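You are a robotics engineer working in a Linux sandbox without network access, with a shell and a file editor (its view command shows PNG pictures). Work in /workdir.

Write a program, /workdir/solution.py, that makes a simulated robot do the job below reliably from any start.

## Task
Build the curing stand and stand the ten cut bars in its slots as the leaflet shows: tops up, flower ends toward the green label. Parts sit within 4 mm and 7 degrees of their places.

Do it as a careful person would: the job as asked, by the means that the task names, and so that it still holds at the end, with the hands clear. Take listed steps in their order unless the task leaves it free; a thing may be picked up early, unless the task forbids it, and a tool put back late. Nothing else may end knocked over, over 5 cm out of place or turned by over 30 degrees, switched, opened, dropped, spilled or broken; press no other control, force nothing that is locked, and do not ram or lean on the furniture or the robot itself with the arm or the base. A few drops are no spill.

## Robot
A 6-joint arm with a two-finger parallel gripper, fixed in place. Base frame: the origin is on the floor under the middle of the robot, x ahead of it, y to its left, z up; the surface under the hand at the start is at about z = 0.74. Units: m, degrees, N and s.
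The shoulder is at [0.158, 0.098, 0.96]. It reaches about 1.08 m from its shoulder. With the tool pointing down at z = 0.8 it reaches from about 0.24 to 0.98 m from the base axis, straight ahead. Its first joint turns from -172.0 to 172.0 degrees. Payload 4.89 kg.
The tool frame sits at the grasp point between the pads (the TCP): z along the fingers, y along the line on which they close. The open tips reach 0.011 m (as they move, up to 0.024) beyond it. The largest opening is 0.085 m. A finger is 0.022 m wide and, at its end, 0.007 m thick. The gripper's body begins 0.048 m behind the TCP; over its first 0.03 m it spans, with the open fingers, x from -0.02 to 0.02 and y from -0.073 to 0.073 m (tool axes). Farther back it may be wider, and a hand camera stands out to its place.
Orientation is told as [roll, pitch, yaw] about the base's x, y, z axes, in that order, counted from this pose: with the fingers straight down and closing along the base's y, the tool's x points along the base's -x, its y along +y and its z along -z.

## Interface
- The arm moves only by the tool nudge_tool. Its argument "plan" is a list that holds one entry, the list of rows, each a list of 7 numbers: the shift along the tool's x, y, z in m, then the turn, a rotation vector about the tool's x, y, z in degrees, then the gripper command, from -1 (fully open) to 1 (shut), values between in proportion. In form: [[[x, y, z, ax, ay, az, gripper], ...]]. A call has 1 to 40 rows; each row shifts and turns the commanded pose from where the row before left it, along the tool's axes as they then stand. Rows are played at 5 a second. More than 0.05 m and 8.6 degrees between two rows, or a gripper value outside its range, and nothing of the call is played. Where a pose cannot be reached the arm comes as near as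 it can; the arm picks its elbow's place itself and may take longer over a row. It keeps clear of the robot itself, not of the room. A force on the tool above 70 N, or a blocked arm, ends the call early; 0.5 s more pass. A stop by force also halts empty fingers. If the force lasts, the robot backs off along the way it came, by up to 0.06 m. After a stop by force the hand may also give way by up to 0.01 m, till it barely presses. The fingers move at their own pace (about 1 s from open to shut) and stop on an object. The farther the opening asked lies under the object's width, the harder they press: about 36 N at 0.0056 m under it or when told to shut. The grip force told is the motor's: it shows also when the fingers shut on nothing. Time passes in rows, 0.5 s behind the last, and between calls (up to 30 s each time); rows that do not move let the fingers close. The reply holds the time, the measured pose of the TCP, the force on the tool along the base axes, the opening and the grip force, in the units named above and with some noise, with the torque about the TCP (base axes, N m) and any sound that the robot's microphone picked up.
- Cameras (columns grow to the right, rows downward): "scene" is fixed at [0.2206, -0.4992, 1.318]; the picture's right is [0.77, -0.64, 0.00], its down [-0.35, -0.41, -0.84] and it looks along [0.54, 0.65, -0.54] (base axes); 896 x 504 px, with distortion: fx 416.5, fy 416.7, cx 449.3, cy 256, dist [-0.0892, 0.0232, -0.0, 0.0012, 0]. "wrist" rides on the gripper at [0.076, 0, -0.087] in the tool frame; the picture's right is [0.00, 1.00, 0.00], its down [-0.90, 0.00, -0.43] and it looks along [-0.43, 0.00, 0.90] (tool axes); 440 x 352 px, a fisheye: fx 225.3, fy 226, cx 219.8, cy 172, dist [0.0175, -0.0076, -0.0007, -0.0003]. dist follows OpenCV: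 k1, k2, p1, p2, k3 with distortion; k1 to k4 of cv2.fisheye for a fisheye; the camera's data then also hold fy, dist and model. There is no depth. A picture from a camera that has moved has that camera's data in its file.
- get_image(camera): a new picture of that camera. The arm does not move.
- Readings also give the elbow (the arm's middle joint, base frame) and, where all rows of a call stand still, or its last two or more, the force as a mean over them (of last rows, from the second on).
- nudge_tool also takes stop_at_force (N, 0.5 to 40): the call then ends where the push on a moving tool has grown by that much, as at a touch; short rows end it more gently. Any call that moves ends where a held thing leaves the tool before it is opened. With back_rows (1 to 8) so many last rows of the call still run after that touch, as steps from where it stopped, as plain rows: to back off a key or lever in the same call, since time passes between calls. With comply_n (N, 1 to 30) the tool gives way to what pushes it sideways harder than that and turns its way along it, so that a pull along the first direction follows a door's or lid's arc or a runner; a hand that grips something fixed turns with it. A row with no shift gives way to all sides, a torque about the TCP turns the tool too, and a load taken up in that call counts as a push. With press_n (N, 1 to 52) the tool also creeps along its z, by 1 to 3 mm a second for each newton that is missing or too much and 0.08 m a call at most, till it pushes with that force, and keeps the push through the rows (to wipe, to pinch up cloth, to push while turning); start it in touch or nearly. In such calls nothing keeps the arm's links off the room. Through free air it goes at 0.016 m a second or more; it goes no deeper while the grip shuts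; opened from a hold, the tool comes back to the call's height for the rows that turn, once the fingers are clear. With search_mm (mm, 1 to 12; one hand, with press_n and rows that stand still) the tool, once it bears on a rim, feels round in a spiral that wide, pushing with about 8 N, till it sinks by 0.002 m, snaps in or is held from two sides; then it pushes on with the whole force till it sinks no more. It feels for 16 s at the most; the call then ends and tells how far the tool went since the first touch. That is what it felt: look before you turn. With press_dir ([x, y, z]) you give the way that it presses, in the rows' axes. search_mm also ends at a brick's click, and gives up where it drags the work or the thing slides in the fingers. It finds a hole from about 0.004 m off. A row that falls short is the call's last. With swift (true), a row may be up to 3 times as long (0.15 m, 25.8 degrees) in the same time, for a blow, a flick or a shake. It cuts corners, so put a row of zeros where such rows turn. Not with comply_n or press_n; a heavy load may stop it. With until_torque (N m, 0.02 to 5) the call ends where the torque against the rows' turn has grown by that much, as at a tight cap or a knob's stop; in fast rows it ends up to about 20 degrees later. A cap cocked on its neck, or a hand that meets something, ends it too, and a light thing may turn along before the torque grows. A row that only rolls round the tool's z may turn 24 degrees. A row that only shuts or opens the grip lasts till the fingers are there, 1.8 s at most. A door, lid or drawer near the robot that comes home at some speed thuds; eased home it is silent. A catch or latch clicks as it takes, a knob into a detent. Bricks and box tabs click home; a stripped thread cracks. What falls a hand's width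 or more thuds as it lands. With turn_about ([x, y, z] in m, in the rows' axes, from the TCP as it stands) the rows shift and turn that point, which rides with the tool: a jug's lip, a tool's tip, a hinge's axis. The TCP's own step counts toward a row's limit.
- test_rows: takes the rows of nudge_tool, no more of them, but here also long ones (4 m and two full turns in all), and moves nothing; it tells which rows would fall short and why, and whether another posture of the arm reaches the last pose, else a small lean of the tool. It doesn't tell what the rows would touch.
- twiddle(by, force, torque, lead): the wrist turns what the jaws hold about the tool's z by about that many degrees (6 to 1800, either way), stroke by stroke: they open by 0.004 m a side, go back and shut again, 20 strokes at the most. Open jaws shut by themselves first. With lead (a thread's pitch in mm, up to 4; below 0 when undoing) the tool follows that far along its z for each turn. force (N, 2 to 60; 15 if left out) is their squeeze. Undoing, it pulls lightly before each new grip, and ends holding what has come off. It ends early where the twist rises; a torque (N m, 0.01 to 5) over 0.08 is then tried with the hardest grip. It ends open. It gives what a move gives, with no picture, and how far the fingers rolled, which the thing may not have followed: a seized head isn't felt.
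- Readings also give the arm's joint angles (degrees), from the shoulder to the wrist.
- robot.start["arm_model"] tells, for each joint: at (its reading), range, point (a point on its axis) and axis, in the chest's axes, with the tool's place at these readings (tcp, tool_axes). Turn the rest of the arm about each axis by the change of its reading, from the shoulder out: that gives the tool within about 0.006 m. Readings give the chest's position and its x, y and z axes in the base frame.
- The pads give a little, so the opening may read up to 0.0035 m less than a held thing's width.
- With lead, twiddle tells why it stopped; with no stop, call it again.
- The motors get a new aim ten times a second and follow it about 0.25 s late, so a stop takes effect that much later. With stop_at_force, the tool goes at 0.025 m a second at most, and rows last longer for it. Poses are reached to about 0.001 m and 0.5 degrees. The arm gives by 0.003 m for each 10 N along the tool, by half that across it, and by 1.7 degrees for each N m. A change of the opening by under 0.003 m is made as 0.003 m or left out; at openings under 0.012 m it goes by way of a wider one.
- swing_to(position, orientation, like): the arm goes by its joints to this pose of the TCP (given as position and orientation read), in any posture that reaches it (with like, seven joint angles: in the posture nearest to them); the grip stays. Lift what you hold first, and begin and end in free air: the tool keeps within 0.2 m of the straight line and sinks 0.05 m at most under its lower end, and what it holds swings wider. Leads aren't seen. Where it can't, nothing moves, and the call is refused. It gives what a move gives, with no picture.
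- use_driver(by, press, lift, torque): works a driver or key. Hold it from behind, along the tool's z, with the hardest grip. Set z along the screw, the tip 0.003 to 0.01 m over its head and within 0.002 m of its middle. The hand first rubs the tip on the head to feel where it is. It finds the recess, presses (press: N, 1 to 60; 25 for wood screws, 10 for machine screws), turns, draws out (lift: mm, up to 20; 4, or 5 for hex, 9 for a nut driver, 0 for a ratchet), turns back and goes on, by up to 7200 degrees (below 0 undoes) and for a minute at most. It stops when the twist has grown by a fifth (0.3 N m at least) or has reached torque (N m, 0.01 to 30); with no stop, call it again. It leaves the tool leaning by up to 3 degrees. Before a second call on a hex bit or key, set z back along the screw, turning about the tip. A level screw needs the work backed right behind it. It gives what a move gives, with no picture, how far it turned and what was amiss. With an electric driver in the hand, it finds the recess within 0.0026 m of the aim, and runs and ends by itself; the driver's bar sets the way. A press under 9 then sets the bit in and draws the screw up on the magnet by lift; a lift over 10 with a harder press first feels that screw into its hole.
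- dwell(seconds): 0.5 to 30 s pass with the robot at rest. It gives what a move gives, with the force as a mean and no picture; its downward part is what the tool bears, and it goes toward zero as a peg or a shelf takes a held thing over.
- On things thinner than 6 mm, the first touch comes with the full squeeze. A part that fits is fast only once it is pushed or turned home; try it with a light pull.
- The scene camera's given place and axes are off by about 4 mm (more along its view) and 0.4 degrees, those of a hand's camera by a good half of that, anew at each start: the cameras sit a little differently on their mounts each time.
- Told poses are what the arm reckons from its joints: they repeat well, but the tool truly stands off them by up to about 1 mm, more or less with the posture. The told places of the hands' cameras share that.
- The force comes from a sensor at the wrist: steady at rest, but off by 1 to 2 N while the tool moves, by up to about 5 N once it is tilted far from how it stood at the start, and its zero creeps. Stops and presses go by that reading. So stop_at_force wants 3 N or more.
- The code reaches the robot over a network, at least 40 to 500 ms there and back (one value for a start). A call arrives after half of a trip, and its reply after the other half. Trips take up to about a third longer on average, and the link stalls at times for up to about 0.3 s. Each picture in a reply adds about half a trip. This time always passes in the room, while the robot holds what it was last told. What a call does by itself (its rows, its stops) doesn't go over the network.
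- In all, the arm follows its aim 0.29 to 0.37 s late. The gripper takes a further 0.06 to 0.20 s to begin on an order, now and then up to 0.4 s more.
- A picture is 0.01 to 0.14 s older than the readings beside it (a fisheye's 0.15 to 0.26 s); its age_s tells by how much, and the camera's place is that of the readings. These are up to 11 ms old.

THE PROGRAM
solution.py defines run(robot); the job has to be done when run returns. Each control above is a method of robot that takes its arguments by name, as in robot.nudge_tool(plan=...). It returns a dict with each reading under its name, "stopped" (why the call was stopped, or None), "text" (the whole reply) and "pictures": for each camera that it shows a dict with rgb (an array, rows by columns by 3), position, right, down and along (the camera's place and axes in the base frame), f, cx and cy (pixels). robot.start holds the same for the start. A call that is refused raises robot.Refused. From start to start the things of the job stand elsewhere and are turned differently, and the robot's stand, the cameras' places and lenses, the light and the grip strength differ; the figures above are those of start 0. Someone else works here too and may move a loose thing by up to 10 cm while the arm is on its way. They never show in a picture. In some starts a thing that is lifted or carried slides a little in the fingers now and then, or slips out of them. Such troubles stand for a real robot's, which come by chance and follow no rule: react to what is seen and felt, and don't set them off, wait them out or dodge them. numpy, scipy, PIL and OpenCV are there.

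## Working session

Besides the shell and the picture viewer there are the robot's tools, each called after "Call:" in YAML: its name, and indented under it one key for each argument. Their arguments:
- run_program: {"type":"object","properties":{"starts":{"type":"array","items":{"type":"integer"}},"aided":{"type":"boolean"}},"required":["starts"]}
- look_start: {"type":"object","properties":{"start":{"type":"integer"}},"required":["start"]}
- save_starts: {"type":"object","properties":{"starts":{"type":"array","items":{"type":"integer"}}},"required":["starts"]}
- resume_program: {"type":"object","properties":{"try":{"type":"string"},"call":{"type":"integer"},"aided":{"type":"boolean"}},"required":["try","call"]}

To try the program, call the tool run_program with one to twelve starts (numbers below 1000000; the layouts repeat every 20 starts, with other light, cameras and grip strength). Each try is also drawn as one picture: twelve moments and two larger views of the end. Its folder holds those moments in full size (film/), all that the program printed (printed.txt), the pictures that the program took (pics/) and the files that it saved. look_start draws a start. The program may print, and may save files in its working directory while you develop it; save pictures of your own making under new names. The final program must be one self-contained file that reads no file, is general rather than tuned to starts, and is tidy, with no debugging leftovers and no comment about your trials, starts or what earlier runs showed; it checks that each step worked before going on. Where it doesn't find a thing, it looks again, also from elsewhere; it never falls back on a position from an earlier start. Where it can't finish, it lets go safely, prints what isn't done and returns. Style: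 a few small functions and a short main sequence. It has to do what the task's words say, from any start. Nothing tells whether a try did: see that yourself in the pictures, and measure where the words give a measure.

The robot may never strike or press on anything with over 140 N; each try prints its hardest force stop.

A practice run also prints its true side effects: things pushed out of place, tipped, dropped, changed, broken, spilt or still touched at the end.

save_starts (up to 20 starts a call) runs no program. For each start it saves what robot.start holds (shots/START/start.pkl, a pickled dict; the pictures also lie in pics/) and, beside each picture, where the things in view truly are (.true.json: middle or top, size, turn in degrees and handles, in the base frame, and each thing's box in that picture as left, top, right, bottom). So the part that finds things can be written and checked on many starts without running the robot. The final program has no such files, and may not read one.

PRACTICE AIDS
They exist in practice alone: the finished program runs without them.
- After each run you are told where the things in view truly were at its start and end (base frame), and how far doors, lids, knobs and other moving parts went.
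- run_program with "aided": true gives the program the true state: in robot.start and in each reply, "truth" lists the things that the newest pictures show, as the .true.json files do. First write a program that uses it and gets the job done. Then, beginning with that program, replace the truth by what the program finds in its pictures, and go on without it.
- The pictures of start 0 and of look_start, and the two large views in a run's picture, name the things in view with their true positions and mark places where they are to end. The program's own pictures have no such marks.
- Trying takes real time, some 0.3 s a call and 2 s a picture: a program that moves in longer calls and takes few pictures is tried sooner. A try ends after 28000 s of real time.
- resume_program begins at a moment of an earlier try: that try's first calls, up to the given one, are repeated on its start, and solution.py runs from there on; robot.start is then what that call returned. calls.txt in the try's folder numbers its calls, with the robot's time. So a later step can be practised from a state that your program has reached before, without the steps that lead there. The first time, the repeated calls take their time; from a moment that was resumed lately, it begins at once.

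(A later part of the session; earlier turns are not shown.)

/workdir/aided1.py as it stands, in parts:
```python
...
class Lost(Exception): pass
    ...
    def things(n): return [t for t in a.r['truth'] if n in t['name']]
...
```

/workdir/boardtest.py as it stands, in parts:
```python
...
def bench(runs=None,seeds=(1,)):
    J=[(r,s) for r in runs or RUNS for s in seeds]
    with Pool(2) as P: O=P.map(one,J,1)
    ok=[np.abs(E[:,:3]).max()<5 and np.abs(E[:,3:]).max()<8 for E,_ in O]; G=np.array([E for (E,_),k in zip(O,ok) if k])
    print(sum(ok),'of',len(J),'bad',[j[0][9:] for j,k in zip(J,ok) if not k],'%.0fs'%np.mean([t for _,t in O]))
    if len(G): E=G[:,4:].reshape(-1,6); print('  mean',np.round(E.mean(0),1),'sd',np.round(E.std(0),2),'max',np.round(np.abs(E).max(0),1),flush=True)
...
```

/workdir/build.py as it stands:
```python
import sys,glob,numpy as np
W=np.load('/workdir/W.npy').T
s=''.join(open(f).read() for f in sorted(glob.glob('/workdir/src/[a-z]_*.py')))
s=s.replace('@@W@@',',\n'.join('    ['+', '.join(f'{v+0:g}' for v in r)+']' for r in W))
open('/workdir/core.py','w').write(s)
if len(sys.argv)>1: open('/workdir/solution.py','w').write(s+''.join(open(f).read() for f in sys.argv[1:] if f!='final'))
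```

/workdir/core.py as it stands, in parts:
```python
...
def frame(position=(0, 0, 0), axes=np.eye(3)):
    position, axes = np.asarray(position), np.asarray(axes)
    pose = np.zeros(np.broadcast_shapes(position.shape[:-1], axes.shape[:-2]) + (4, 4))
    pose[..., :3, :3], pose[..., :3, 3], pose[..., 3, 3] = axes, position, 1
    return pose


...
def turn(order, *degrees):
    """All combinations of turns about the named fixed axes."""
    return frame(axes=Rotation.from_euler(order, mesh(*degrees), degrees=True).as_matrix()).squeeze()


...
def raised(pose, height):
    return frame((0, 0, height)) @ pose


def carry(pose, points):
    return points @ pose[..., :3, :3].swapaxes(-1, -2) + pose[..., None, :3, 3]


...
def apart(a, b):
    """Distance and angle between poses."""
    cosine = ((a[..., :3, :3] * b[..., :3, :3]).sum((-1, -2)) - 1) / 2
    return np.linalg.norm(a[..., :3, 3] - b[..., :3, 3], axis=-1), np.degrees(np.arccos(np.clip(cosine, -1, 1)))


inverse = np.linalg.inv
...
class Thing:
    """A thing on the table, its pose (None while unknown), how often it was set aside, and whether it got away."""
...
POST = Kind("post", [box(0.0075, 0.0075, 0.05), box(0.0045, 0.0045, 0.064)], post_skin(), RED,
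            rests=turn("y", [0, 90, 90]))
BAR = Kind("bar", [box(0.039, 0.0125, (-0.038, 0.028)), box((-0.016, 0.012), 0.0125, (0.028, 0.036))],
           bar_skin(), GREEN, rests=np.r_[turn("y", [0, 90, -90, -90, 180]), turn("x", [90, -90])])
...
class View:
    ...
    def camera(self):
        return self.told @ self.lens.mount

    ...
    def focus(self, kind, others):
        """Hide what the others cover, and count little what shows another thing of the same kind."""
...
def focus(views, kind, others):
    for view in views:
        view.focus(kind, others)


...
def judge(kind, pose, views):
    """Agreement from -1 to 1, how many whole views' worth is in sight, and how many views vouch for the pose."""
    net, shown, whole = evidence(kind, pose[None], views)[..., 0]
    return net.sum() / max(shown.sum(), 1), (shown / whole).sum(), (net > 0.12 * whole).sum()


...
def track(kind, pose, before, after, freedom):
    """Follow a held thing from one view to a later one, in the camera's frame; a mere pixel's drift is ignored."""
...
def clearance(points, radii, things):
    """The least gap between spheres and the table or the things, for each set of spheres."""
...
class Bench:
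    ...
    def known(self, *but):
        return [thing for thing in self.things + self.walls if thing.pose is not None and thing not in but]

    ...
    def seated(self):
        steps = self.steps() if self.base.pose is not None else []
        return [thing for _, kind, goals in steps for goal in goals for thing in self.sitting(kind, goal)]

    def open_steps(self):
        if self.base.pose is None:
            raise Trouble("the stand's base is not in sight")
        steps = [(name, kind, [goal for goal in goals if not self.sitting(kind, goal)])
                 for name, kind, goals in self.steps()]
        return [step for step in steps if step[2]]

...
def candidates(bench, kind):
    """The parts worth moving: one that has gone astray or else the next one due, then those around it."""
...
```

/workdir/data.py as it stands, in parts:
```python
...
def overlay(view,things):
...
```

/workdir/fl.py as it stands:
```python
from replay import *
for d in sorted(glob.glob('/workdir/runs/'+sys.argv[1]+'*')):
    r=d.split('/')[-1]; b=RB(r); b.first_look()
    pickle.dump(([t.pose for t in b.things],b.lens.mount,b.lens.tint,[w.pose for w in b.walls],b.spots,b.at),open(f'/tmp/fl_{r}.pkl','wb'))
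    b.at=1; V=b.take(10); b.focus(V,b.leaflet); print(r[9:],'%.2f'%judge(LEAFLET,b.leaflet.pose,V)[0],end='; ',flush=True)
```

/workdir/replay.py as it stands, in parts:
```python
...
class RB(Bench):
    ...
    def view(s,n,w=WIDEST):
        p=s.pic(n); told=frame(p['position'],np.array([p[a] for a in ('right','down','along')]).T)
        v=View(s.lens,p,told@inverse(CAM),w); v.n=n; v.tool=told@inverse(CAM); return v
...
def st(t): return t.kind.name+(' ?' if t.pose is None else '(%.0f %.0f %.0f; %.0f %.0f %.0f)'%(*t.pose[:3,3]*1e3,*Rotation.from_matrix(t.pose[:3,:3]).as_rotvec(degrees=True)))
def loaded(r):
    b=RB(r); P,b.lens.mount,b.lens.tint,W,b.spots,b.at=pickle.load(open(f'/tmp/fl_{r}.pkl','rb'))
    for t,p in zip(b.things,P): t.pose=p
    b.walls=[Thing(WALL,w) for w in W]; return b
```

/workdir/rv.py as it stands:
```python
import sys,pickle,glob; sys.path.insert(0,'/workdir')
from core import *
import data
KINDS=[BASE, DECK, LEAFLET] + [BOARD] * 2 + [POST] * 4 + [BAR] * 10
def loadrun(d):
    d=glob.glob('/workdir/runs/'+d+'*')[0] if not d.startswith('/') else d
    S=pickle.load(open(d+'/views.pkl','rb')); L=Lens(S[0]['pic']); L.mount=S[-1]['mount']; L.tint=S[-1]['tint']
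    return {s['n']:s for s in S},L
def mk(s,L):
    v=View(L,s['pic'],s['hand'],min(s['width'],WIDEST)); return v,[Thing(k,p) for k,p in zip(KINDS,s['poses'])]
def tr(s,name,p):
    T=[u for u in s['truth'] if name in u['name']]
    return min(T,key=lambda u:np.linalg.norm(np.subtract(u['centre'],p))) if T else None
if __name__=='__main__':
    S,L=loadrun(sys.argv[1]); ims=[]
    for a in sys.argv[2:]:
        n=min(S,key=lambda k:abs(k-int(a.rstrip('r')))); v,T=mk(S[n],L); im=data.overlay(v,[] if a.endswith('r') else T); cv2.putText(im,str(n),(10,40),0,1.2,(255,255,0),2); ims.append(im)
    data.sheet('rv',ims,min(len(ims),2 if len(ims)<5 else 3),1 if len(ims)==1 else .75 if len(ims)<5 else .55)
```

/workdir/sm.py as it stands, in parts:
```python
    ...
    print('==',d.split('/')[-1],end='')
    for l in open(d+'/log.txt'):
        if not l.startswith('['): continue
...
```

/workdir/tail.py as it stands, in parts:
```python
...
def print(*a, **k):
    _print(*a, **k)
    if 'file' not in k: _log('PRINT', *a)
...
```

View /workdir/v/pv.png

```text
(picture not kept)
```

View /workdir/v/pv2.png

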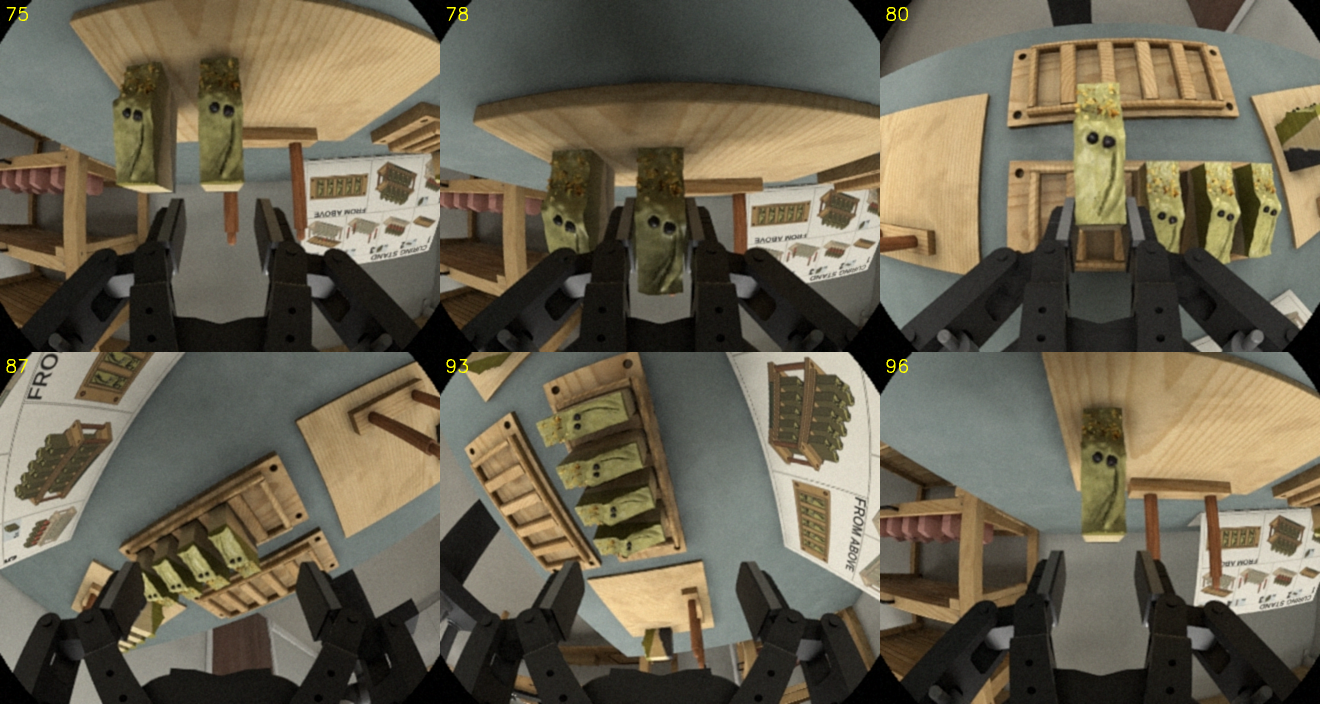

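```bash
cd /workdir && ./py fl.py 031_start1026; cat trk.py; cat > t3.py <<'EOF'
from replay import *
b=loaded('031_start1026'); v0=b.view(87,.024); ims=[]
bar=min(b.things[9:],key=lambda t:apart(t.pose,v0.tool)[0]); p0=bar.pose; pose=inverse(v0.camera)@bar.pose; f=np.array([1,0,1,0,1,0])
ims.append(data.overlay(v0,[bar]))
for n in (90,135):
  v1=b.view(n,.024)
  for k in range(3):
    r=track(BAR,pose,v0,v1,f); print(n,st(Thing(BAR,inverse(pose)@r)))
  t=Thing(BAR,v1.camera@r); v1.focus(BAR,[]); print(judge(BAR,t.pose,[v1])); ims.append(data.overlay(v1,[t]))
cv2.imwrite('v/rv.png',np.hstack([i[int(.25*len(i)):int(.8*len(i)),int(.33*i.shape[1]):int(.67*i.shape[1])] for i in ims])[...,::-1])
EOF
./py t3.py
```

```text
1026 0.76; from rv import *
K={k.name:k for k in KINDS}
def pairs(pat):
    for d in sorted(glob.glob('/workdir/runs/'+pat)):
        S,L=loadrun(d); ks=sorted(S)
        for i,k in enumerate(ks):
            if 'track' in S[k] and 'track' not in S[ks[i-1]]: yield d.split('/')[-1],S[ks[i-1]],S[k],L
def track2(kind, pose, before, after, freedom, s1=1., s2=2.5, eps=.02, prior=.005, ch=None, shrink=.002):
    lens = before.lens
    depth = lens.trace(pose, kind.boxes - box(shrink,shrink,0))
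    points = carry(inverse(pose), RANDOM.permutation((lens.rays * depth[:, None])[depth < before.hand])[:1200])
    def detail(rgb):
        light=np.log(np.float32(rgb).mean(-1)+8) if ch is None else np.log(np.float32(rgb[...,ch])+8)
        d=cv2.GaussianBlur(light,(0,0),s1)-cv2.GaussianBlur(light,(0,0),s2)
        return d/np.sqrt(cv2.GaussianBlur(d*d,(0,0),3)+eps**2)
    first, second = detail(before.rgb),detail(after.rgb)
    def pattern(image, poses):
        return unit(cv2.remap(image, np.float32(lens.project(carry(poses, points))), None, cv2.INTER_LINEAR))
    ref=pattern(first, pose[None])[0]
    def score(poses):
        distance, angle = apart(poses, pose)
        return pattern(second, poses)@ref - prior * np.hypot(distance / 0.001, angle)
    poses = pose @ twist(RANDOM.normal(size=(1500, 6)) * RANDOM.random((1500, 1)) * spread_of(kind, 0.005, freedom))
    r=climb(score, poses[[score(poses).argmax()]], spread_of(kind, 0.0008, freedom), 30, 40)
    return r[0],score(pose[None])[0],score(r)[0]
def fmt(d): return '%.1f,%.1f,%.1f'%(d[0,3]*1e3,d[2,3]*1e3,Rotation.from_matrix(d[:3,:3]).as_rotvec(degrees=True)[1])
if __name__=='__main__':
  for name,a,b,L in pairs(sys.argv[1]):
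    kn,pose,f=b['track']; va,vb=mk(a,L)[0],mk(b,L)[0]; print(name[-7:],b['n'],kn,end=' ')
    for kw in (dict(),dict(eps=.06),dict(s1=.7,s2=1.8),dict(ch=2),dict(prior=.001)):
        r,s0,s1=track2(K[kn],pose,va,vb,f,**kw); print('| %-14s %.2f %.2f'%(fmt(inverse(pose)@r),s0,s1),end='')
    print()
90 bar(3 -0 -21; -0 -6 -0)
90 bar(4 -0 -20; -0 -6 0)
90 bar(3 -0 -20; -0 -5 -0)
(np.float32(0.8477886), np.float32(0.94521147), np.int64(1))
135 bar(0 0 -24; -0 -1 0)
135 bar(0 -0 -24; 0 -1 0)
135 bar(-0 -0 -24; -0 -0 -0)
(np.float32(0.87363285), np.float32(0.9553566), np.int64(1))
```

View /workdir/v/rv.png

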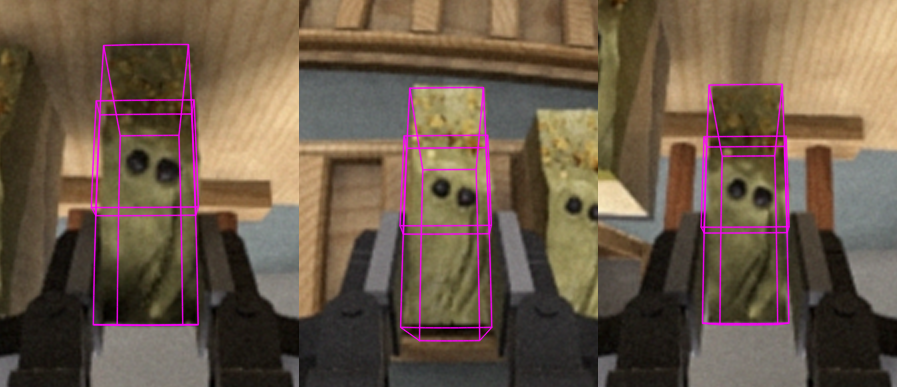

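```bash
cd /workdir && for d in runs/01[3-7]* runs/020* runs/02[4-7]*; do [ -f $d/log.txt ] && ! grep -q "SLIDE\|DROP" $d/log.txt && grep -H " track " $d/log.txt | grep -v "s \[ *-\?0\. *-\?0\. *-\?0\.\]" | sed 's/runs\///; s/\/log.txt//; s/ track [0-9.]*s//' | cut -c1-170; done
```

```text
014_start0:[44 98]   [ 1.6  0.  -1.3] [-0.  -3.6  0. ] was (-0.3 -0.3 1.5) tilt 0/0.2 dyaw 0.6 now (1.3 -0.6 0.1) tilt 0/3.4 dyaw 0.6
014_start0:[57 126]   [ 0.8 -0.  -1.2] [-0.  -1.7  0. ] was (-0.2 -0.2 2.2) tilt 1/0.1 dyaw -0.3 now (0.6 -0.3 1.0) tilt 1/1.7 dyaw -0.3
014_start0:[68 150]   [ 1.   0.  -2.3] [-0.  -2.6 -0. ] was (0.8 0.2 2.5) tilt 1/0.1 dyaw -0.2 now (1.8 0.0 0.3) tilt 1/2.5 dyaw -0.2
014_start11:[44 120]   [ 2.2  0.  -1.7] [ 0.  -4.5  0. ] was (0.4 -0.4 1.7) tilt 0/0.1 dyaw -0.1 now (1.5 1.5 -0.0) tilt 0/4.6 dyaw -0.1
014_start11:[55 146]   [ 1.9 -0.  -2.3] [ 0.  -3.5 -0. ] was (-0.2 -0.4 1.0) tilt 1/0.1 dyaw 0.2 now (1.8 -0.5 -1.2) tilt 1/3.4 dyaw 0.2
014_start11:[66 173]   [ 0.9 -0.  -1.4] [ 0.  -1.8 -0. ] was (0.7 -1.1 1.0) tilt 1/0.1 dyaw 0.1 now (1.6 -1.2 -0.4) tilt 1/1.9 dyaw 0.1
014_start11:[77 198]   [ 1.1  0.  -1.3] [ 0. -2. -0.] was (1.8 -0.4 1.2) tilt 1/0.2 dyaw -0.0 now (2.9 -0.4 -0.1) tilt 1/2.2 dyaw -0.0
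014_start11:[88 223]   [ 0.8  0.  -1.4] [ 0.  -1.3  0. ] was (0.8 -0.8 1.6) tilt 1/0.2 dyaw -0.1 now (1.6 -0.8 0.2) tilt 1/1.5 dyaw -0.1
014_start11:[99 250]   [ 1.2  0.  -1.8] [ 0.  -2.3 -0. ] was (1.1 -1.3 1.6) tilt 1/0.2 dyaw 0.1 now (2.2 -1.4 -0.2) tilt 1/2.5 dyaw 0.1
014_start2:[44 124]   [ 8.5 -0.   1.6] [  0.  -16.4   0. ] was (-0.9 0.1 1.3) tilt 1/0.2 dyaw 0.1 now (7.6 -0.1 2.9) tilt 1/16.4 dyaw 0.2
014_start2:[60 160]   [ 0.1  0.  -0.9] [ 0.  -0.7  0. ] was (-1.7 0.1 -0.4) tilt 90 now (-0.9 0.1 -0.3) tilt 90
014_start2:[81 212]   [-3.8  0.  -6.5] [-0.   0.5 -0. ] was (-1.9 -0.6 1.9) tilt 1/0.1 dyaw 0.1 now (-5.7 -0.5 -4.6) tilt 1/0.6 dyaw 0.1
014_start2:[96 248]   [ 4.4 -0.  -8.7] [ -0.  -11.3  -0. ] was (-1.5 -0.3 2.8) tilt 1/0.1 dyaw -0.8 now (2.9 -0.3 -5.9) tilt 1/11.4 dyaw -0.8
014_start2:[107 276]   [20.  0. -1.] [ 0. 34.  0.] was (-1.5 -0.2 3.4) tilt 2/0.2 dyaw 0.1 now (18.5 -0.5 2.4) tilt 2
014_start2:[123 304]   [1.3 0.  0.7] [ 0.   7.1 -0. ] was (-0.8 -0.1 0.4) tilt 78 now (-1.4 -0.2 1.6) tilt 78
014_start2:[144 356]   [-3.4 -0.  -8.5] [-0.  -4.1 -0. ] was (-1.1 -0.3 1.7) tilt 0/0.1 dyaw 0.3 now (-4.4 -0.3 -6.8) tilt 0/4.1 dyaw 0.3
014_start2:[146 362]   [-0.1  0.  -1.1] [ 0.  -0.6 -0. ] was (-2.0 -0.2 -0.7) tilt 90 now (-1.0 -0.2 -0.8) tilt 90
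014_start2:[167 413]   [ 1.8 -0.  -3.5] [-0.  -6.3  0. ] was (-0.5 -0.1 1.5) tilt 1/0.1 dyaw -0.1 now (1.3 -0.2 -2.0) tilt 1/6.3 dyaw -0.1
014_start2:[169 419]   [-0.2  0.  -1.1] [ 0.  -0.4 -0. ] was (-2.1 0.1 -0.4) tilt 90 now (-1.0 0.2 -0.5) tilt 90
014_start2:[190 470]   [-3.  -0.  -8.3] [-0.  -2.2  0. ] was (-1.2 -0.7 2.1) tilt 1/0.2 dyaw 0.1 now (-4.2 -0.7 -6.2) tilt 1/2.3 dyaw 0.1
014_start2:[192 476]   [ 0.1  0.  -0.6] [ 0.  -0.5 -0. ] was (-1.7 -0.1 -0.8) tilt 90 now (-1.1 -0.1 -0.7) tilt 90
014_start2:[213 527]   [ 3.   0.  -4.5] [ 0. -9. -0.] was (-1.7 0.1 1.3) tilt 1/0.3 dyaw 0.3 now (1.3 0.0 -3.3) tilt 1/9.3 dyaw 0.3
014_start2:[215 533]   [-0.1  0.  -1. ] [-0.  -0.2 -0. ] was (-0.5 -0.2 -1.1) tilt 90 now (0.5 -0.1 -1.2) tilt 90
014_start2:[236 592]   [10.   0.   4.3] [  0.  -17.6   0. ] was (-1.6 0.2 1.5) tilt 0/0.3 dyaw 0.2 now (8.4 0.0 5.9) tilt 0/17.8 dyaw 0.1
014_start2:[238 600]   [-0.1 -0.  -1.3] [ 0.  -0.3  0. ] was (-1.1 0.2 -1.3) tilt 90 now (0.2 0.2 -1.4) tilt 90
014_start64:[44 106]   [ 1.5 -0.  -1. ] [-0.  -3.4 -0. ] was (0.6 -1.4 1.7) tilt 1/0.4 dyaw -0.0 now (2.1 -1.6 0.7) tilt 1/3.8 dyaw -0.0
015_start64:[80 183]   [ 1.5 -0.  -0.5] [-0.   0.9 -0. ] was (20.4 -2.7 4.0) tilt 10/0.1 dyaw -0.7 now (21.9 -2.8 3.5) tilt 10/0.8 dyaw -0.7
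015_start64:[96 210]   [-0.8 -0.   0.2] [-0.  -0.5 -0. ] was (-1.5 -2.1 21.9) tilt 91 now (-1.7 -2.1 21.1) tilt 91
024_start1006:[108 220]   [0.3 0.  1.9] [-0.   4.3  0. ] was (2.1 -0.3 1.9) tilt 84 now (0.3 0.2 2.3) tilt 84
024_start1008:[173 397]   [0.3 0.  1.3] [-0.  -1.5  0. ] was (-0.4 0.3 1.2) tilt 179 now (-0.3 0.6 2.5) tilt 179
024_start1008:[213 471]   [-1.3 -0.  -2.6] [-0.   1.5  0. ] was (-0.4 2.1 1.1) tilt 92 now (0.6 -0.3 -0.1) tilt 92
024_start1008:[235 522]   [-0.2  0.   0.9] [-0.  -1.9  0. ] was (-0.4 0.2 1.8) tilt 179 now (-0.4 0.0 2.7) tilt 179
```

```bash
cd /workdir && cat > chaos3.py <<'EOF'

# test only: falsify beliefs, as if someone had moved a thing
_advance = advance
def advance(bench, setbacks):
    R = _S.setdefault('rng', np.random.default_rng(int(abs(sum(bench.robot.start['position'])) * 1e5)))
    plan = _S.setdefault('plan', {int(R.choice([0, 1, 2, 3, 6])): 'base', 9: 'deck', 4: 'bar', int(R.choice([10, 12, 14])): str(R.choice(['bar', 'base', 'board']))})
    what = None if setbacks else plan.pop(len(bench.seated()), None)
    if what:
        nxt = candidates(bench, bench.open_steps()[0][1])[0]
        if what == 'base': group = [bench.base] + bench.seated()
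        elif what == 'board':
            bd = min(bench.things[3:5], key=lambda t: apart(t.pose, nxt.pose)[0]); group = [bd] + [t for t in bench.known(*bench.seated()) if t.kind in (BAR, POST) and apart(t.pose, bd.pose)[0] < .15]
        else: group = [nxt]
        for _ in range(400):
            a = R.uniform(0, 6.3); d = R.uniform(.02, .1) * np.array([np.cos(a), np.sin(a), 0]); c = frame(group[0].pose[:3, 3]); y = R.uniform(-10, 10)
            M = frame(d) @ c @ turn('z', y) @ inverse(c)
            if all(clearance(carry(raised(M @ t.pose, .008), t.kind.shell), .003, bench.known(*group)) > 0 for t in group):
                for t in group: t.pose = M @ t.pose
                print('MOVED', what, len(bench.seated()), np.int32(d * 1e3), round(y)); break
    _advance(bench, setbacks)
EOF
python3 build.py tail.py chaos3.py
```

```text
(no output)
```

Call:
run_program:
  starts: [1,7,13,18]
  aided: true

```text
start 1: the program ran to its end; ended at 705 s after 343 calls; force stops 0; side effects: none; picture: runs/032_start1/film.png
truly, at the start (base frame, m): curing stand base middle [0.684, -0.043, 0.756], turned -91.0 degrees; upper deck middle [0.536, -0.037, 0.753], turned -91.0 degrees; cut soap bar middle [0.591, 0.375, 0.788], turned -97.0 degrees; cut soap bar middle [0.585, 0.326, 0.788], turned -97.0 degrees; cut soap bar middle [0.579, 0.276, 0.788], turned -97.0 degrees; cut soap bar middle [0.573, 0.226, 0.788], turned -97.0 degrees; cut soap bar middle [0.567, 0.177, 0.788], turned -97.0 degrees; stand post middle [0.692, 0.303, 0.815], turned -97.0 degrees; stand post middle [0.682, 0.223, 0.815], turned -97.0 degrees; cut soap bar middle [0.604, -0.242, 0.788], turned -96.0 degrees; cut soap bar middle [0.598, -0.291, 0.788],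 turned -96.0 degrees; cut soap bar middle [0.593, -0.341, 0.788], turned -96.0 degrees; cut soap bar middle [0.587, -0.391, 0.788], turned -96.0 degrees; cut soap bar middle [0.581, -0.44, 0.788], turned -96.0 degrees; stand post middle [0.705, -0.313, 0.815], turned -96.0 degrees; stand post middle [0.696, -0.393, 0.815], turned -96.0 degrees
truly, at the end (base frame, m): curing stand base middle [0.683, -0.044, 0.756], turned -91.0 degrees; upper deck middle [0.536, -0.037, 0.753], turned -91.0 degrees; cut soap bar middle [0.592, 0.375, 0.788], turned -97.0 degrees; cut soap bar middle [0.586, 0.325, 0.788], turned -97.0 degrees; cut soap bar middle [0.579, 0.276, 0.788], turned -97.0 degrees; cut soap bar middle [0.573, 0.226, 0.788], turned -97.0 degrees; cut soap bar middle [0.567, 0.176, 0.788], turned -97.0 degrees; stand post middle [0.692, 0.302, 0.815], turned -97.0 degrees; stand post middle [0.682, 0.222, 0.815], turned -96.0 degrees; cut soap bar middle [0.684, 0.046, 0.796], turned -90.0 degrees; cut soap bar middle [0.684, 0.0, 0.796], turned -92.0 degrees; cut soap bar middle [0.684, -0.045, 0.796], turned -92.0 degrees; cut soap bar middle [0.683, -0.09, 0.796], turned -91.0 degrees; cut soap bar middle [0.681, -0.135, 0.796], turned -92.0 degrees; stand post middle [0.722, -0.173, 0.808], turned -102.0 degrees; stand post middle [0.635, -0.228, 0.757], turned 130.0 degrees
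Looking again: stopped in row 1: the held thing left the tool; the commanded pose is now the measured one
Looking again: the bar does not go down
MOVED bar 4 [-77  56   0] -6
Looking again: the bar is not where it was
MOVED base 6 [ 44 -22   0] -3
Looking again: the base is not where it was
Looking again: the base is not where it was
Looking again: the fingers met something on the way to the post
Looking again: the base is not where it was
Looking again: the fingers met something on the way to the post
Looking again: the base is not where it was
Not done: posts (2 missing), upper deck (1 missing), upper bars (5 missing)

start 7: the program ran to its end; ended at 1296 s after 510 calls; force stops 0; side effects: none; picture: runs/032_start7/film.png
truly, at the start (base frame, m): curing stand base middle [0.678, -0.045, 0.756], turned -91.0 degrees; upper deck middle [0.524, -0.039, 0.753], turned -90.0 degrees; cut soap bar middle [0.601, 0.378, 0.788], turned -101.0 degrees; cut soap bar middle [0.591, 0.329, 0.788], turned -101.0 degrees; cut soap bar middle [0.582, 0.28, 0.788], turned -101.0 degrees; cut soap bar middle [0.572, 0.231, 0.788], turned -101.0 degrees; cut soap bar middle [0.563, 0.182, 0.788], turned -101.0 degrees; stand post middle [0.696, 0.299, 0.815], turned -101.0 degrees; stand post middle [0.68, 0.22, 0.815], turned -101.0 degrees; cut soap bar middle [0.627, -0.246, 0.788], turned -96.0 degrees; cut soap bar middle [0.623, -0.296, 0.788], turned -96.0 degrees; cut soap bar middle [0.618, -0.346, 0.788], turned -96.0 degrees; cut soap bar middle [0.613, -0.396, 0.788], turned -96.0 degrees; cut soap bar middle [0.608, -0.445, 0.788], turned -96.0 degrees; stand post middle [0.729, -0.316, 0.815], turned -96.0 degrees; stand post middle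 [0.722, -0.396, 0.815], turned -96.0 degrees
truly, at the end (base frame, m): curing stand base middle [0.678, -0.046, 0.756], turned -91.0 degrees; upper deck middle [0.679, -0.047, 0.871], turned -91.0 degrees; cut soap bar middle [0.601, 0.378, 0.788], turned -101.0 degrees; cut soap bar middle [0.591, 0.329, 0.788], turned -101.0 degrees; cut soap bar middle [0.585, 0.286, 0.788], turned -99.0 degrees; cut soap bar middle [0.677, -0.093, 0.908], turned -91.0 degrees; cut soap bar middle [0.678, -0.137, 0.908], turned -91.0 degrees; stand post middle [0.639, 0.082, 0.808], turned -159.0 degrees; stand post middle [0.723, 0.081, 0.808], turned -66.0 degrees; cut soap bar middle [0.68, 0.044, 0.796], turned -91.0 degrees; cut soap bar middle [0.679, -0.001, 0.796], turned -91.0 degrees; cut soap bar middle [0.678, -0.046, 0.796], turned -90.0 degrees; cut soap bar middle [0.678, -0.092, 0.796], turned -91.0 degrees; cut soap bar middle [0.678, -0.136, 0.796], turned -91.0 degrees; stand post middle [0.719, -0.175, 0.808], turned -109.0 degrees; stand post middle [0.635, -0.174, 0.808], turned 76.0 degrees
MOVED bar 4 [  2 -24   0] 5
Looking again: the bar is not where it was
MOVED base 6 [-15  16   0] -9
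Looking again: the base is not where it was
Looking again: the base is not where it was
Looking again: the base is not where it was
MOVED deck 9 [-17 -16   0] -9
Looking again: the deck is not where it was
MOVED base 12 [-34  -8   0] -9
Looking again: the deck is not where it was
Looking again: the deck is not where it was
Looking again: the bar does not go down
Looking again: the deck is not where it was
Looking again: the deck is not where it was
Looking again: the deck is not where it was
Not done: upper bars (3 missing)

start 13: the program ran to its end; ended at 477 s after 227 calls; force stops 0; side effects: none; picture: runs/032_start13/film.png
truly, at the start (base frame, m): curing stand base middle [0.705, 0.015, 0.756], turned -90.0 degrees; upper deck middle [0.542, 0.016, 0.753], turned -86.0 degrees; cut soap bar middle [0.579, 0.416, 0.788], turned -65.0 degrees; cut soap bar middle [0.601, 0.37, 0.788], turned -65.0 degrees; cut soap bar middle [0.622, 0.325, 0.788], turned -65.0 degrees; cut soap bar middle [0.643, 0.28, 0.788], turned -65.0 degrees; cut soap bar middle [0.664, 0.234, 0.788], turned -65.0 degrees; stand post middle [0.703, 0.407, 0.815], turned -65.0 degrees; stand post middle [0.737, 0.335, 0.815], turned -65.0 degrees; cut soap bar middle [0.63, -0.196, 0.788], turned -103.0 degrees; cut soap bar middle [0.619, -0.245, 0.788], turned -103.0 degrees; cut soap bar middle [0.608, -0.294, 0.788], turned -103.0 degrees; cut soap bar middle [0.597, -0.343, 0.788], turned -103.0 degrees; cut soap bar middle [0.586, -0.391, 0.788], turned -103.0 degrees; stand post middle [0.722, -0.278, 0.815], turned -103.0 degrees; stand post middle [0.704, -0.357, 0.815], turned -103.0 degrees
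truly, at the end (base frame, m): curing stand base middle [0.705, 0.015, 0.756], turned -90.0 degrees; upper deck middle [0.542, 0.016, 0.753], turned -86.0 degrees; cut soap bar middle [0.579, 0.416, 0.788], turned -65.0 degrees; cut soap bar middle [0.601, 0.37, 0.788], turned -65.0 degrees; cut soap bar middle [0.622, 0.325, 0.788], turned -65.0 degrees; cut soap bar middle [0.643, 0.28, 0.788], turned -65.0 degrees; cut soap bar middle [0.664, 0.234, 0.788], turned -65.0 degrees; stand post middle [0.703, 0.407, 0.815], turned -65.0 degrees; stand post middle [0.737, 0.335, 0.815], turned -65.0 degrees; cut soap bar middle [0.705, 0.105, 0.796], turned -90.0 degrees; cut soap bar middle [0.704, 0.06, 0.796], turned -90.0 degrees; cut soap bar middle [0.611, -0.266, 0.788], turned -105.0 degrees; cut soap bar middle [0.597, -0.343, 0.788], turned -103.0 degrees; cut soap bar middle [0.586, -0.391, 0.788], turned -103.0 degrees; stand post middle [0.722, -0.278, 0.815], turned -103.0 degrees; stand post middle [0.704, -0.357, 0.815], turned -103.0 degrees
MOVED base 2 [ 28 -21   0] -7
Looking again: stopped in row 8: the held thing left the tool; the commanded pose is now the measured one
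Looking again: the base is not where it was
Looking again: the base is not where it was
Looking again: the base is not where it was
Looking again: the bar does not go down
Looking again: the base is not where it was
Not done: lower bars (3 missing), posts (4 missing), upper deck (1 missing), upper bars (5 missing)

start 18: the program ran to its end; ended at 461 s after 195 calls; force stops 0; side effects: none; picture: runs/032_start18/film.png
truly, at the start (base frame, m): curing stand base middle [0.755, -0.085, 0.756], turned -90.0 degrees; upper deck middle [0.59, -0.085, 0.753], turned -90.0 degrees; cut soap bar middle [0.678, 0.32, 0.788], turned -98.0 degrees; cut soap bar middle [0.671, 0.27, 0.788], turned -98.0 degrees; cut soap bar middle [0.665, 0.221, 0.788], turned -98.0 degrees; cut soap bar middle [0.658, 0.171, 0.788], turned -98.0 degrees; cut soap bar middle [0.651, 0.122, 0.788], turned -98.0 degrees; stand post middle [0.777, 0.246, 0.815], turned -98.0 degrees; stand post middle [0.766, 0.167, 0.815], turned -98.0 degrees; cut soap bar middle [0.675, -0.287, 0.788], turned -100.0 degrees; cut soap bar middle [0.667, -0.336, 0.788], turned -100.0 degrees; cut soap bar middle [0.658, -0.385, 0.788], turned -100.0 degrees; cut soap bar middle [0.65, -0.435, 0.788], turned -100.0 degrees; cut soap bar middle [0.642, -0.484, 0.788], turned -100.0 degrees; stand post middle [0.772, -0.364, 0.815], turned -100.0 degrees; stand post middle [0.758, -0.443, 0.815], turned -100.0 degrees
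truly, at the end (base frame, m): curing stand base middle [0.755, -0.085, 0.756], turned -90.0 degrees; upper deck middle [0.59, -0.085, 0.753], turned -90.0 degrees; cut soap bar middle [0.678, 0.32, 0.788], turned -98.0 degrees; cut soap bar middle [0.671, 0.27, 0.788], turned -98.0 degrees; cut soap bar middle [0.665, 0.221, 0.788], turned -98.0 degrees; cut soap bar middle [0.658, 0.171, 0.788], turned -98.0 degrees; cut soap bar middle [0.651, 0.122, 0.788], turned -98.0 degrees; stand post middle [0.777, 0.246, 0.815], turned -98.0 degrees; stand post middle [0.766, 0.167, 0.815], turned -98.0 degrees; cut soap bar middle [0.755, 0.005, 0.796], turned -90.0 degrees; cut soap bar middle [0.756, -0.039, 0.796], turned -90.0 degrees; cut soap bar middle [0.66, -0.384, 0.788], turned -100.0 degrees; cut soap bar middle [0.65, -0.435, 0.788], turned -100.0 degrees; cut soap bar middle [0.642, -0.484, 0.788], turned -100.0 degrees; stand post middle [0.772, -0.364, 0.815], turned -100.0 degrees; stand post middle [0.758, -0.443, 0.815], turned -100.0 degrees
MOVED base 2 [ 49 -17   0] -7
Looking again: the base is not where it was
Looking again: the base is not where it was
Looking again: the base is not where it was
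Looking again: the base is not where it was
Looking again: the base is not where it was
Looking again: the base is not where it was
Not done: lower bars (3 missing), posts (4 missing), upper deck (1 missing), upper bars (5 missing)
```

```bash
cd /workdir; for s in 18 13; do echo == $s; sed -n '/MOVED base/,$p' runs/032_start$s/log.txt | grep -E "survey|PRINT|align.* base|FOUND" | cut -c1-120 | head -26; done; echo == 7; sed -n '/MOVED base 12/,$p' runs/032_start7/log.txt | grep -E "survey|PRINT|align|FOUND" | cut -c1-120 | head -16
```

```text
== 18
[60 142] PRINT MOVED base 2 [ 49 -17   0] -7
[68 158]   align 0.08 1 base(805 -109 756) e(50.2 -24.3 0.0) tilt 0/0.0 dyaw -6.7
[75 176] PRINT Looking again: the base is not where it was
[84 194] FOUND bar(659 -384 790) e(-0.2 0.5 1.6) tilt 90
[84 194] survey [ 0.635 -0.381] 5s missing [] 
[92 216]   align 0.13 1 base(807 -107 756) e(51.6 -21.6 0.0) tilt 0/0.0 dyaw -6.8
[99 234] PRINT Looking again: the base is not where it was
[108 251] FOUND bar(659 -383 790) e(0.5 0.8 1.5) tilt 90
[108 251] survey [ 0.628 -0.379] 4s missing [] 
[116 274]   align 0.10 1 base(806 -107 756) e(50.9 -21.9 0.0) tilt 0/0.0 dyaw -6.4
[123 291] PRINT Looking again: the base is not where it was
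[132 309] FOUND bar(660 -383 789) e(0.0 0.2 1.4) tilt 90
[132 309] survey [ 0.636 -0.38 ] 4s missing [] 
[140 330]   align 0.07 1 base(806 -109 756) e(50.6 -23.9 0.0) tilt 0/0.0 dyaw -6.7
[147 347] PRINT Looking again: the base is not where it was
[156 364] FOUND bar(660 -383 789) e(-0.6 -0.3 0.8) tilt 90
[156 364] survey [ 0.635 -0.379] 4s missing [] 
[164 387]   align 0.10 1 base(807 -108 756) e(52.1 -22.7 0.0) tilt 0/0.0 dyaw -7.2
[171 404] PRINT Looking again: the base is not where it was
[180 423] FOUND bar(660 -384 789) e(-0.2 0.3 0.8) tilt 90
[180 423] survey [ 0.636 -0.379] 5s missing [] 
[188 444]   align 0.10 1 base(807 -109 756) e(51.6 -23.8 0.0) tilt 0/0.0 dyaw -6.6
[195 461] PRINT Looking again: the base is not where it was
[195 461] PRINT Not done: lower bars (3 missing), posts (4 missing), upper deck (1 missing), upper bars (5 missing)
== 13
[60 133] PRINT MOVED base 2 [ 28 -21   0] -7
[69 149] PRINT Looking again: stopped in row 8: the held thing left the tool; the commanded pose is now the measured one
[78 165] FOUND bar(610 -266 789) e(-1.4 0.9 1.0) tilt 90
[78 165] survey [ 0.638 -0.206] 4s missing [] 
[86 185]   align 0.15 1 base(733 -5 756) e(28.0 -20.2 0.0) tilt 0/0.0 dyaw -5.7
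[93 202] PRINT Looking again: the base is not where it was
[102 218] FOUND bar(610 -265 789) e(-0.7 0.7 1.1) tilt 90
[102 218] survey [ 0.587 -0.26 ] 5s missing [] 
[110 239]   align 0.19 1 base(730 -6 756) e(25.1 -20.9 0.0) tilt 0/0.0 dyaw -6.0
[117 256] PRINT Looking again: the base is not where it was
[126 272] FOUND bar(610 -265 789) e(-1.5 0.6 0.9) tilt 90
[126 272] survey [ 0.59 -0.26] 4s missing [] 
[134 292]   align 0.13 1 base(733 -6 756) e(27.7 -20.6 0.0) tilt 0/0.0 dyaw -6.6
[141 310] PRINT Looking again: the base is not where it was
[150 327] FOUND bar(611 -265 789) e(-1.1 1.2 1.0) tilt 90
[150 327] survey [ 0.588 -0.259] 4s missing [] 
[158 347]   align 0.25 1 base(734 -6 756) e(29.1 -21.3 0.0) tilt 0/0.0 dyaw -6.5
[203 423] PRINT Looking again: the bar does not go down
[212 440] FOUND bar(608 -264 789) e(-1.6 0.9 0.8) tilt 90
[212 440] survey [ 0.582 -0.257] 4s missing [] 
[220 460]   align 0.17 1 base(733 -5 756) e(28.0 -19.9 0.0) tilt 0/0.0 dyaw -5.6
[227 477] PRINT Looking again: the base is not where it was
[227 477] PRINT Not done: lower bars (3 missing), posts (4 missing), upper deck (1 missing), upper bars (5 missing)
== 7
[337 858] PRINT MOVED base 12 [-34  -8   0] -9
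[345 878]   align 0.07 1 deck(646 -60 871) e(-32.6 -13.7 -0.0) tilt 0/0.0 dyaw -13.1
[352 900] PRINT Looking again: the deck is not where it was
[361 921] FOUND bar(583 282 789) e(0.4 0.3 0.7) tilt 90
[361 921] survey [0.553 0.287] 4s missing [] 
[369 945]   align 0.17 1 deck(648 -58 871) e(-30.6 -12.2 -0.0) tilt 0/0.0 dyaw -8.2
[376 967] PRINT Looking again: the deck is not where it was
[385 986] FOUND bar(584 284 789) e(0.0 0.8 0.6) tilt 90
[385 986] survey [0.561 0.286] 4s missing [] 
[393 1011]   align 0.24 1 deck(651 -61 871) e(-27.8 -15.4 -0.0) tilt 0/0.0 dyaw -9.6
[438 1096] PRINT Looking again: the bar does not go down
[447 1116] FOUND bar(584 285 789) e(-0.0 0.8 0.7) tilt 90
[447 1116] survey [0.562 0.287] 4s missing [] 
[455 1140]   align 0.11 1 deck(649 -59 871) e(-30.3 -11.8 -0.0) tilt 0/0.0 dyaw -7.9
[462 1162] PRINT Looking again: the deck is not where it was
[471 1182] FOUND bar(585 286 789) e(0.2 0.6 0.7) tilt 90
```

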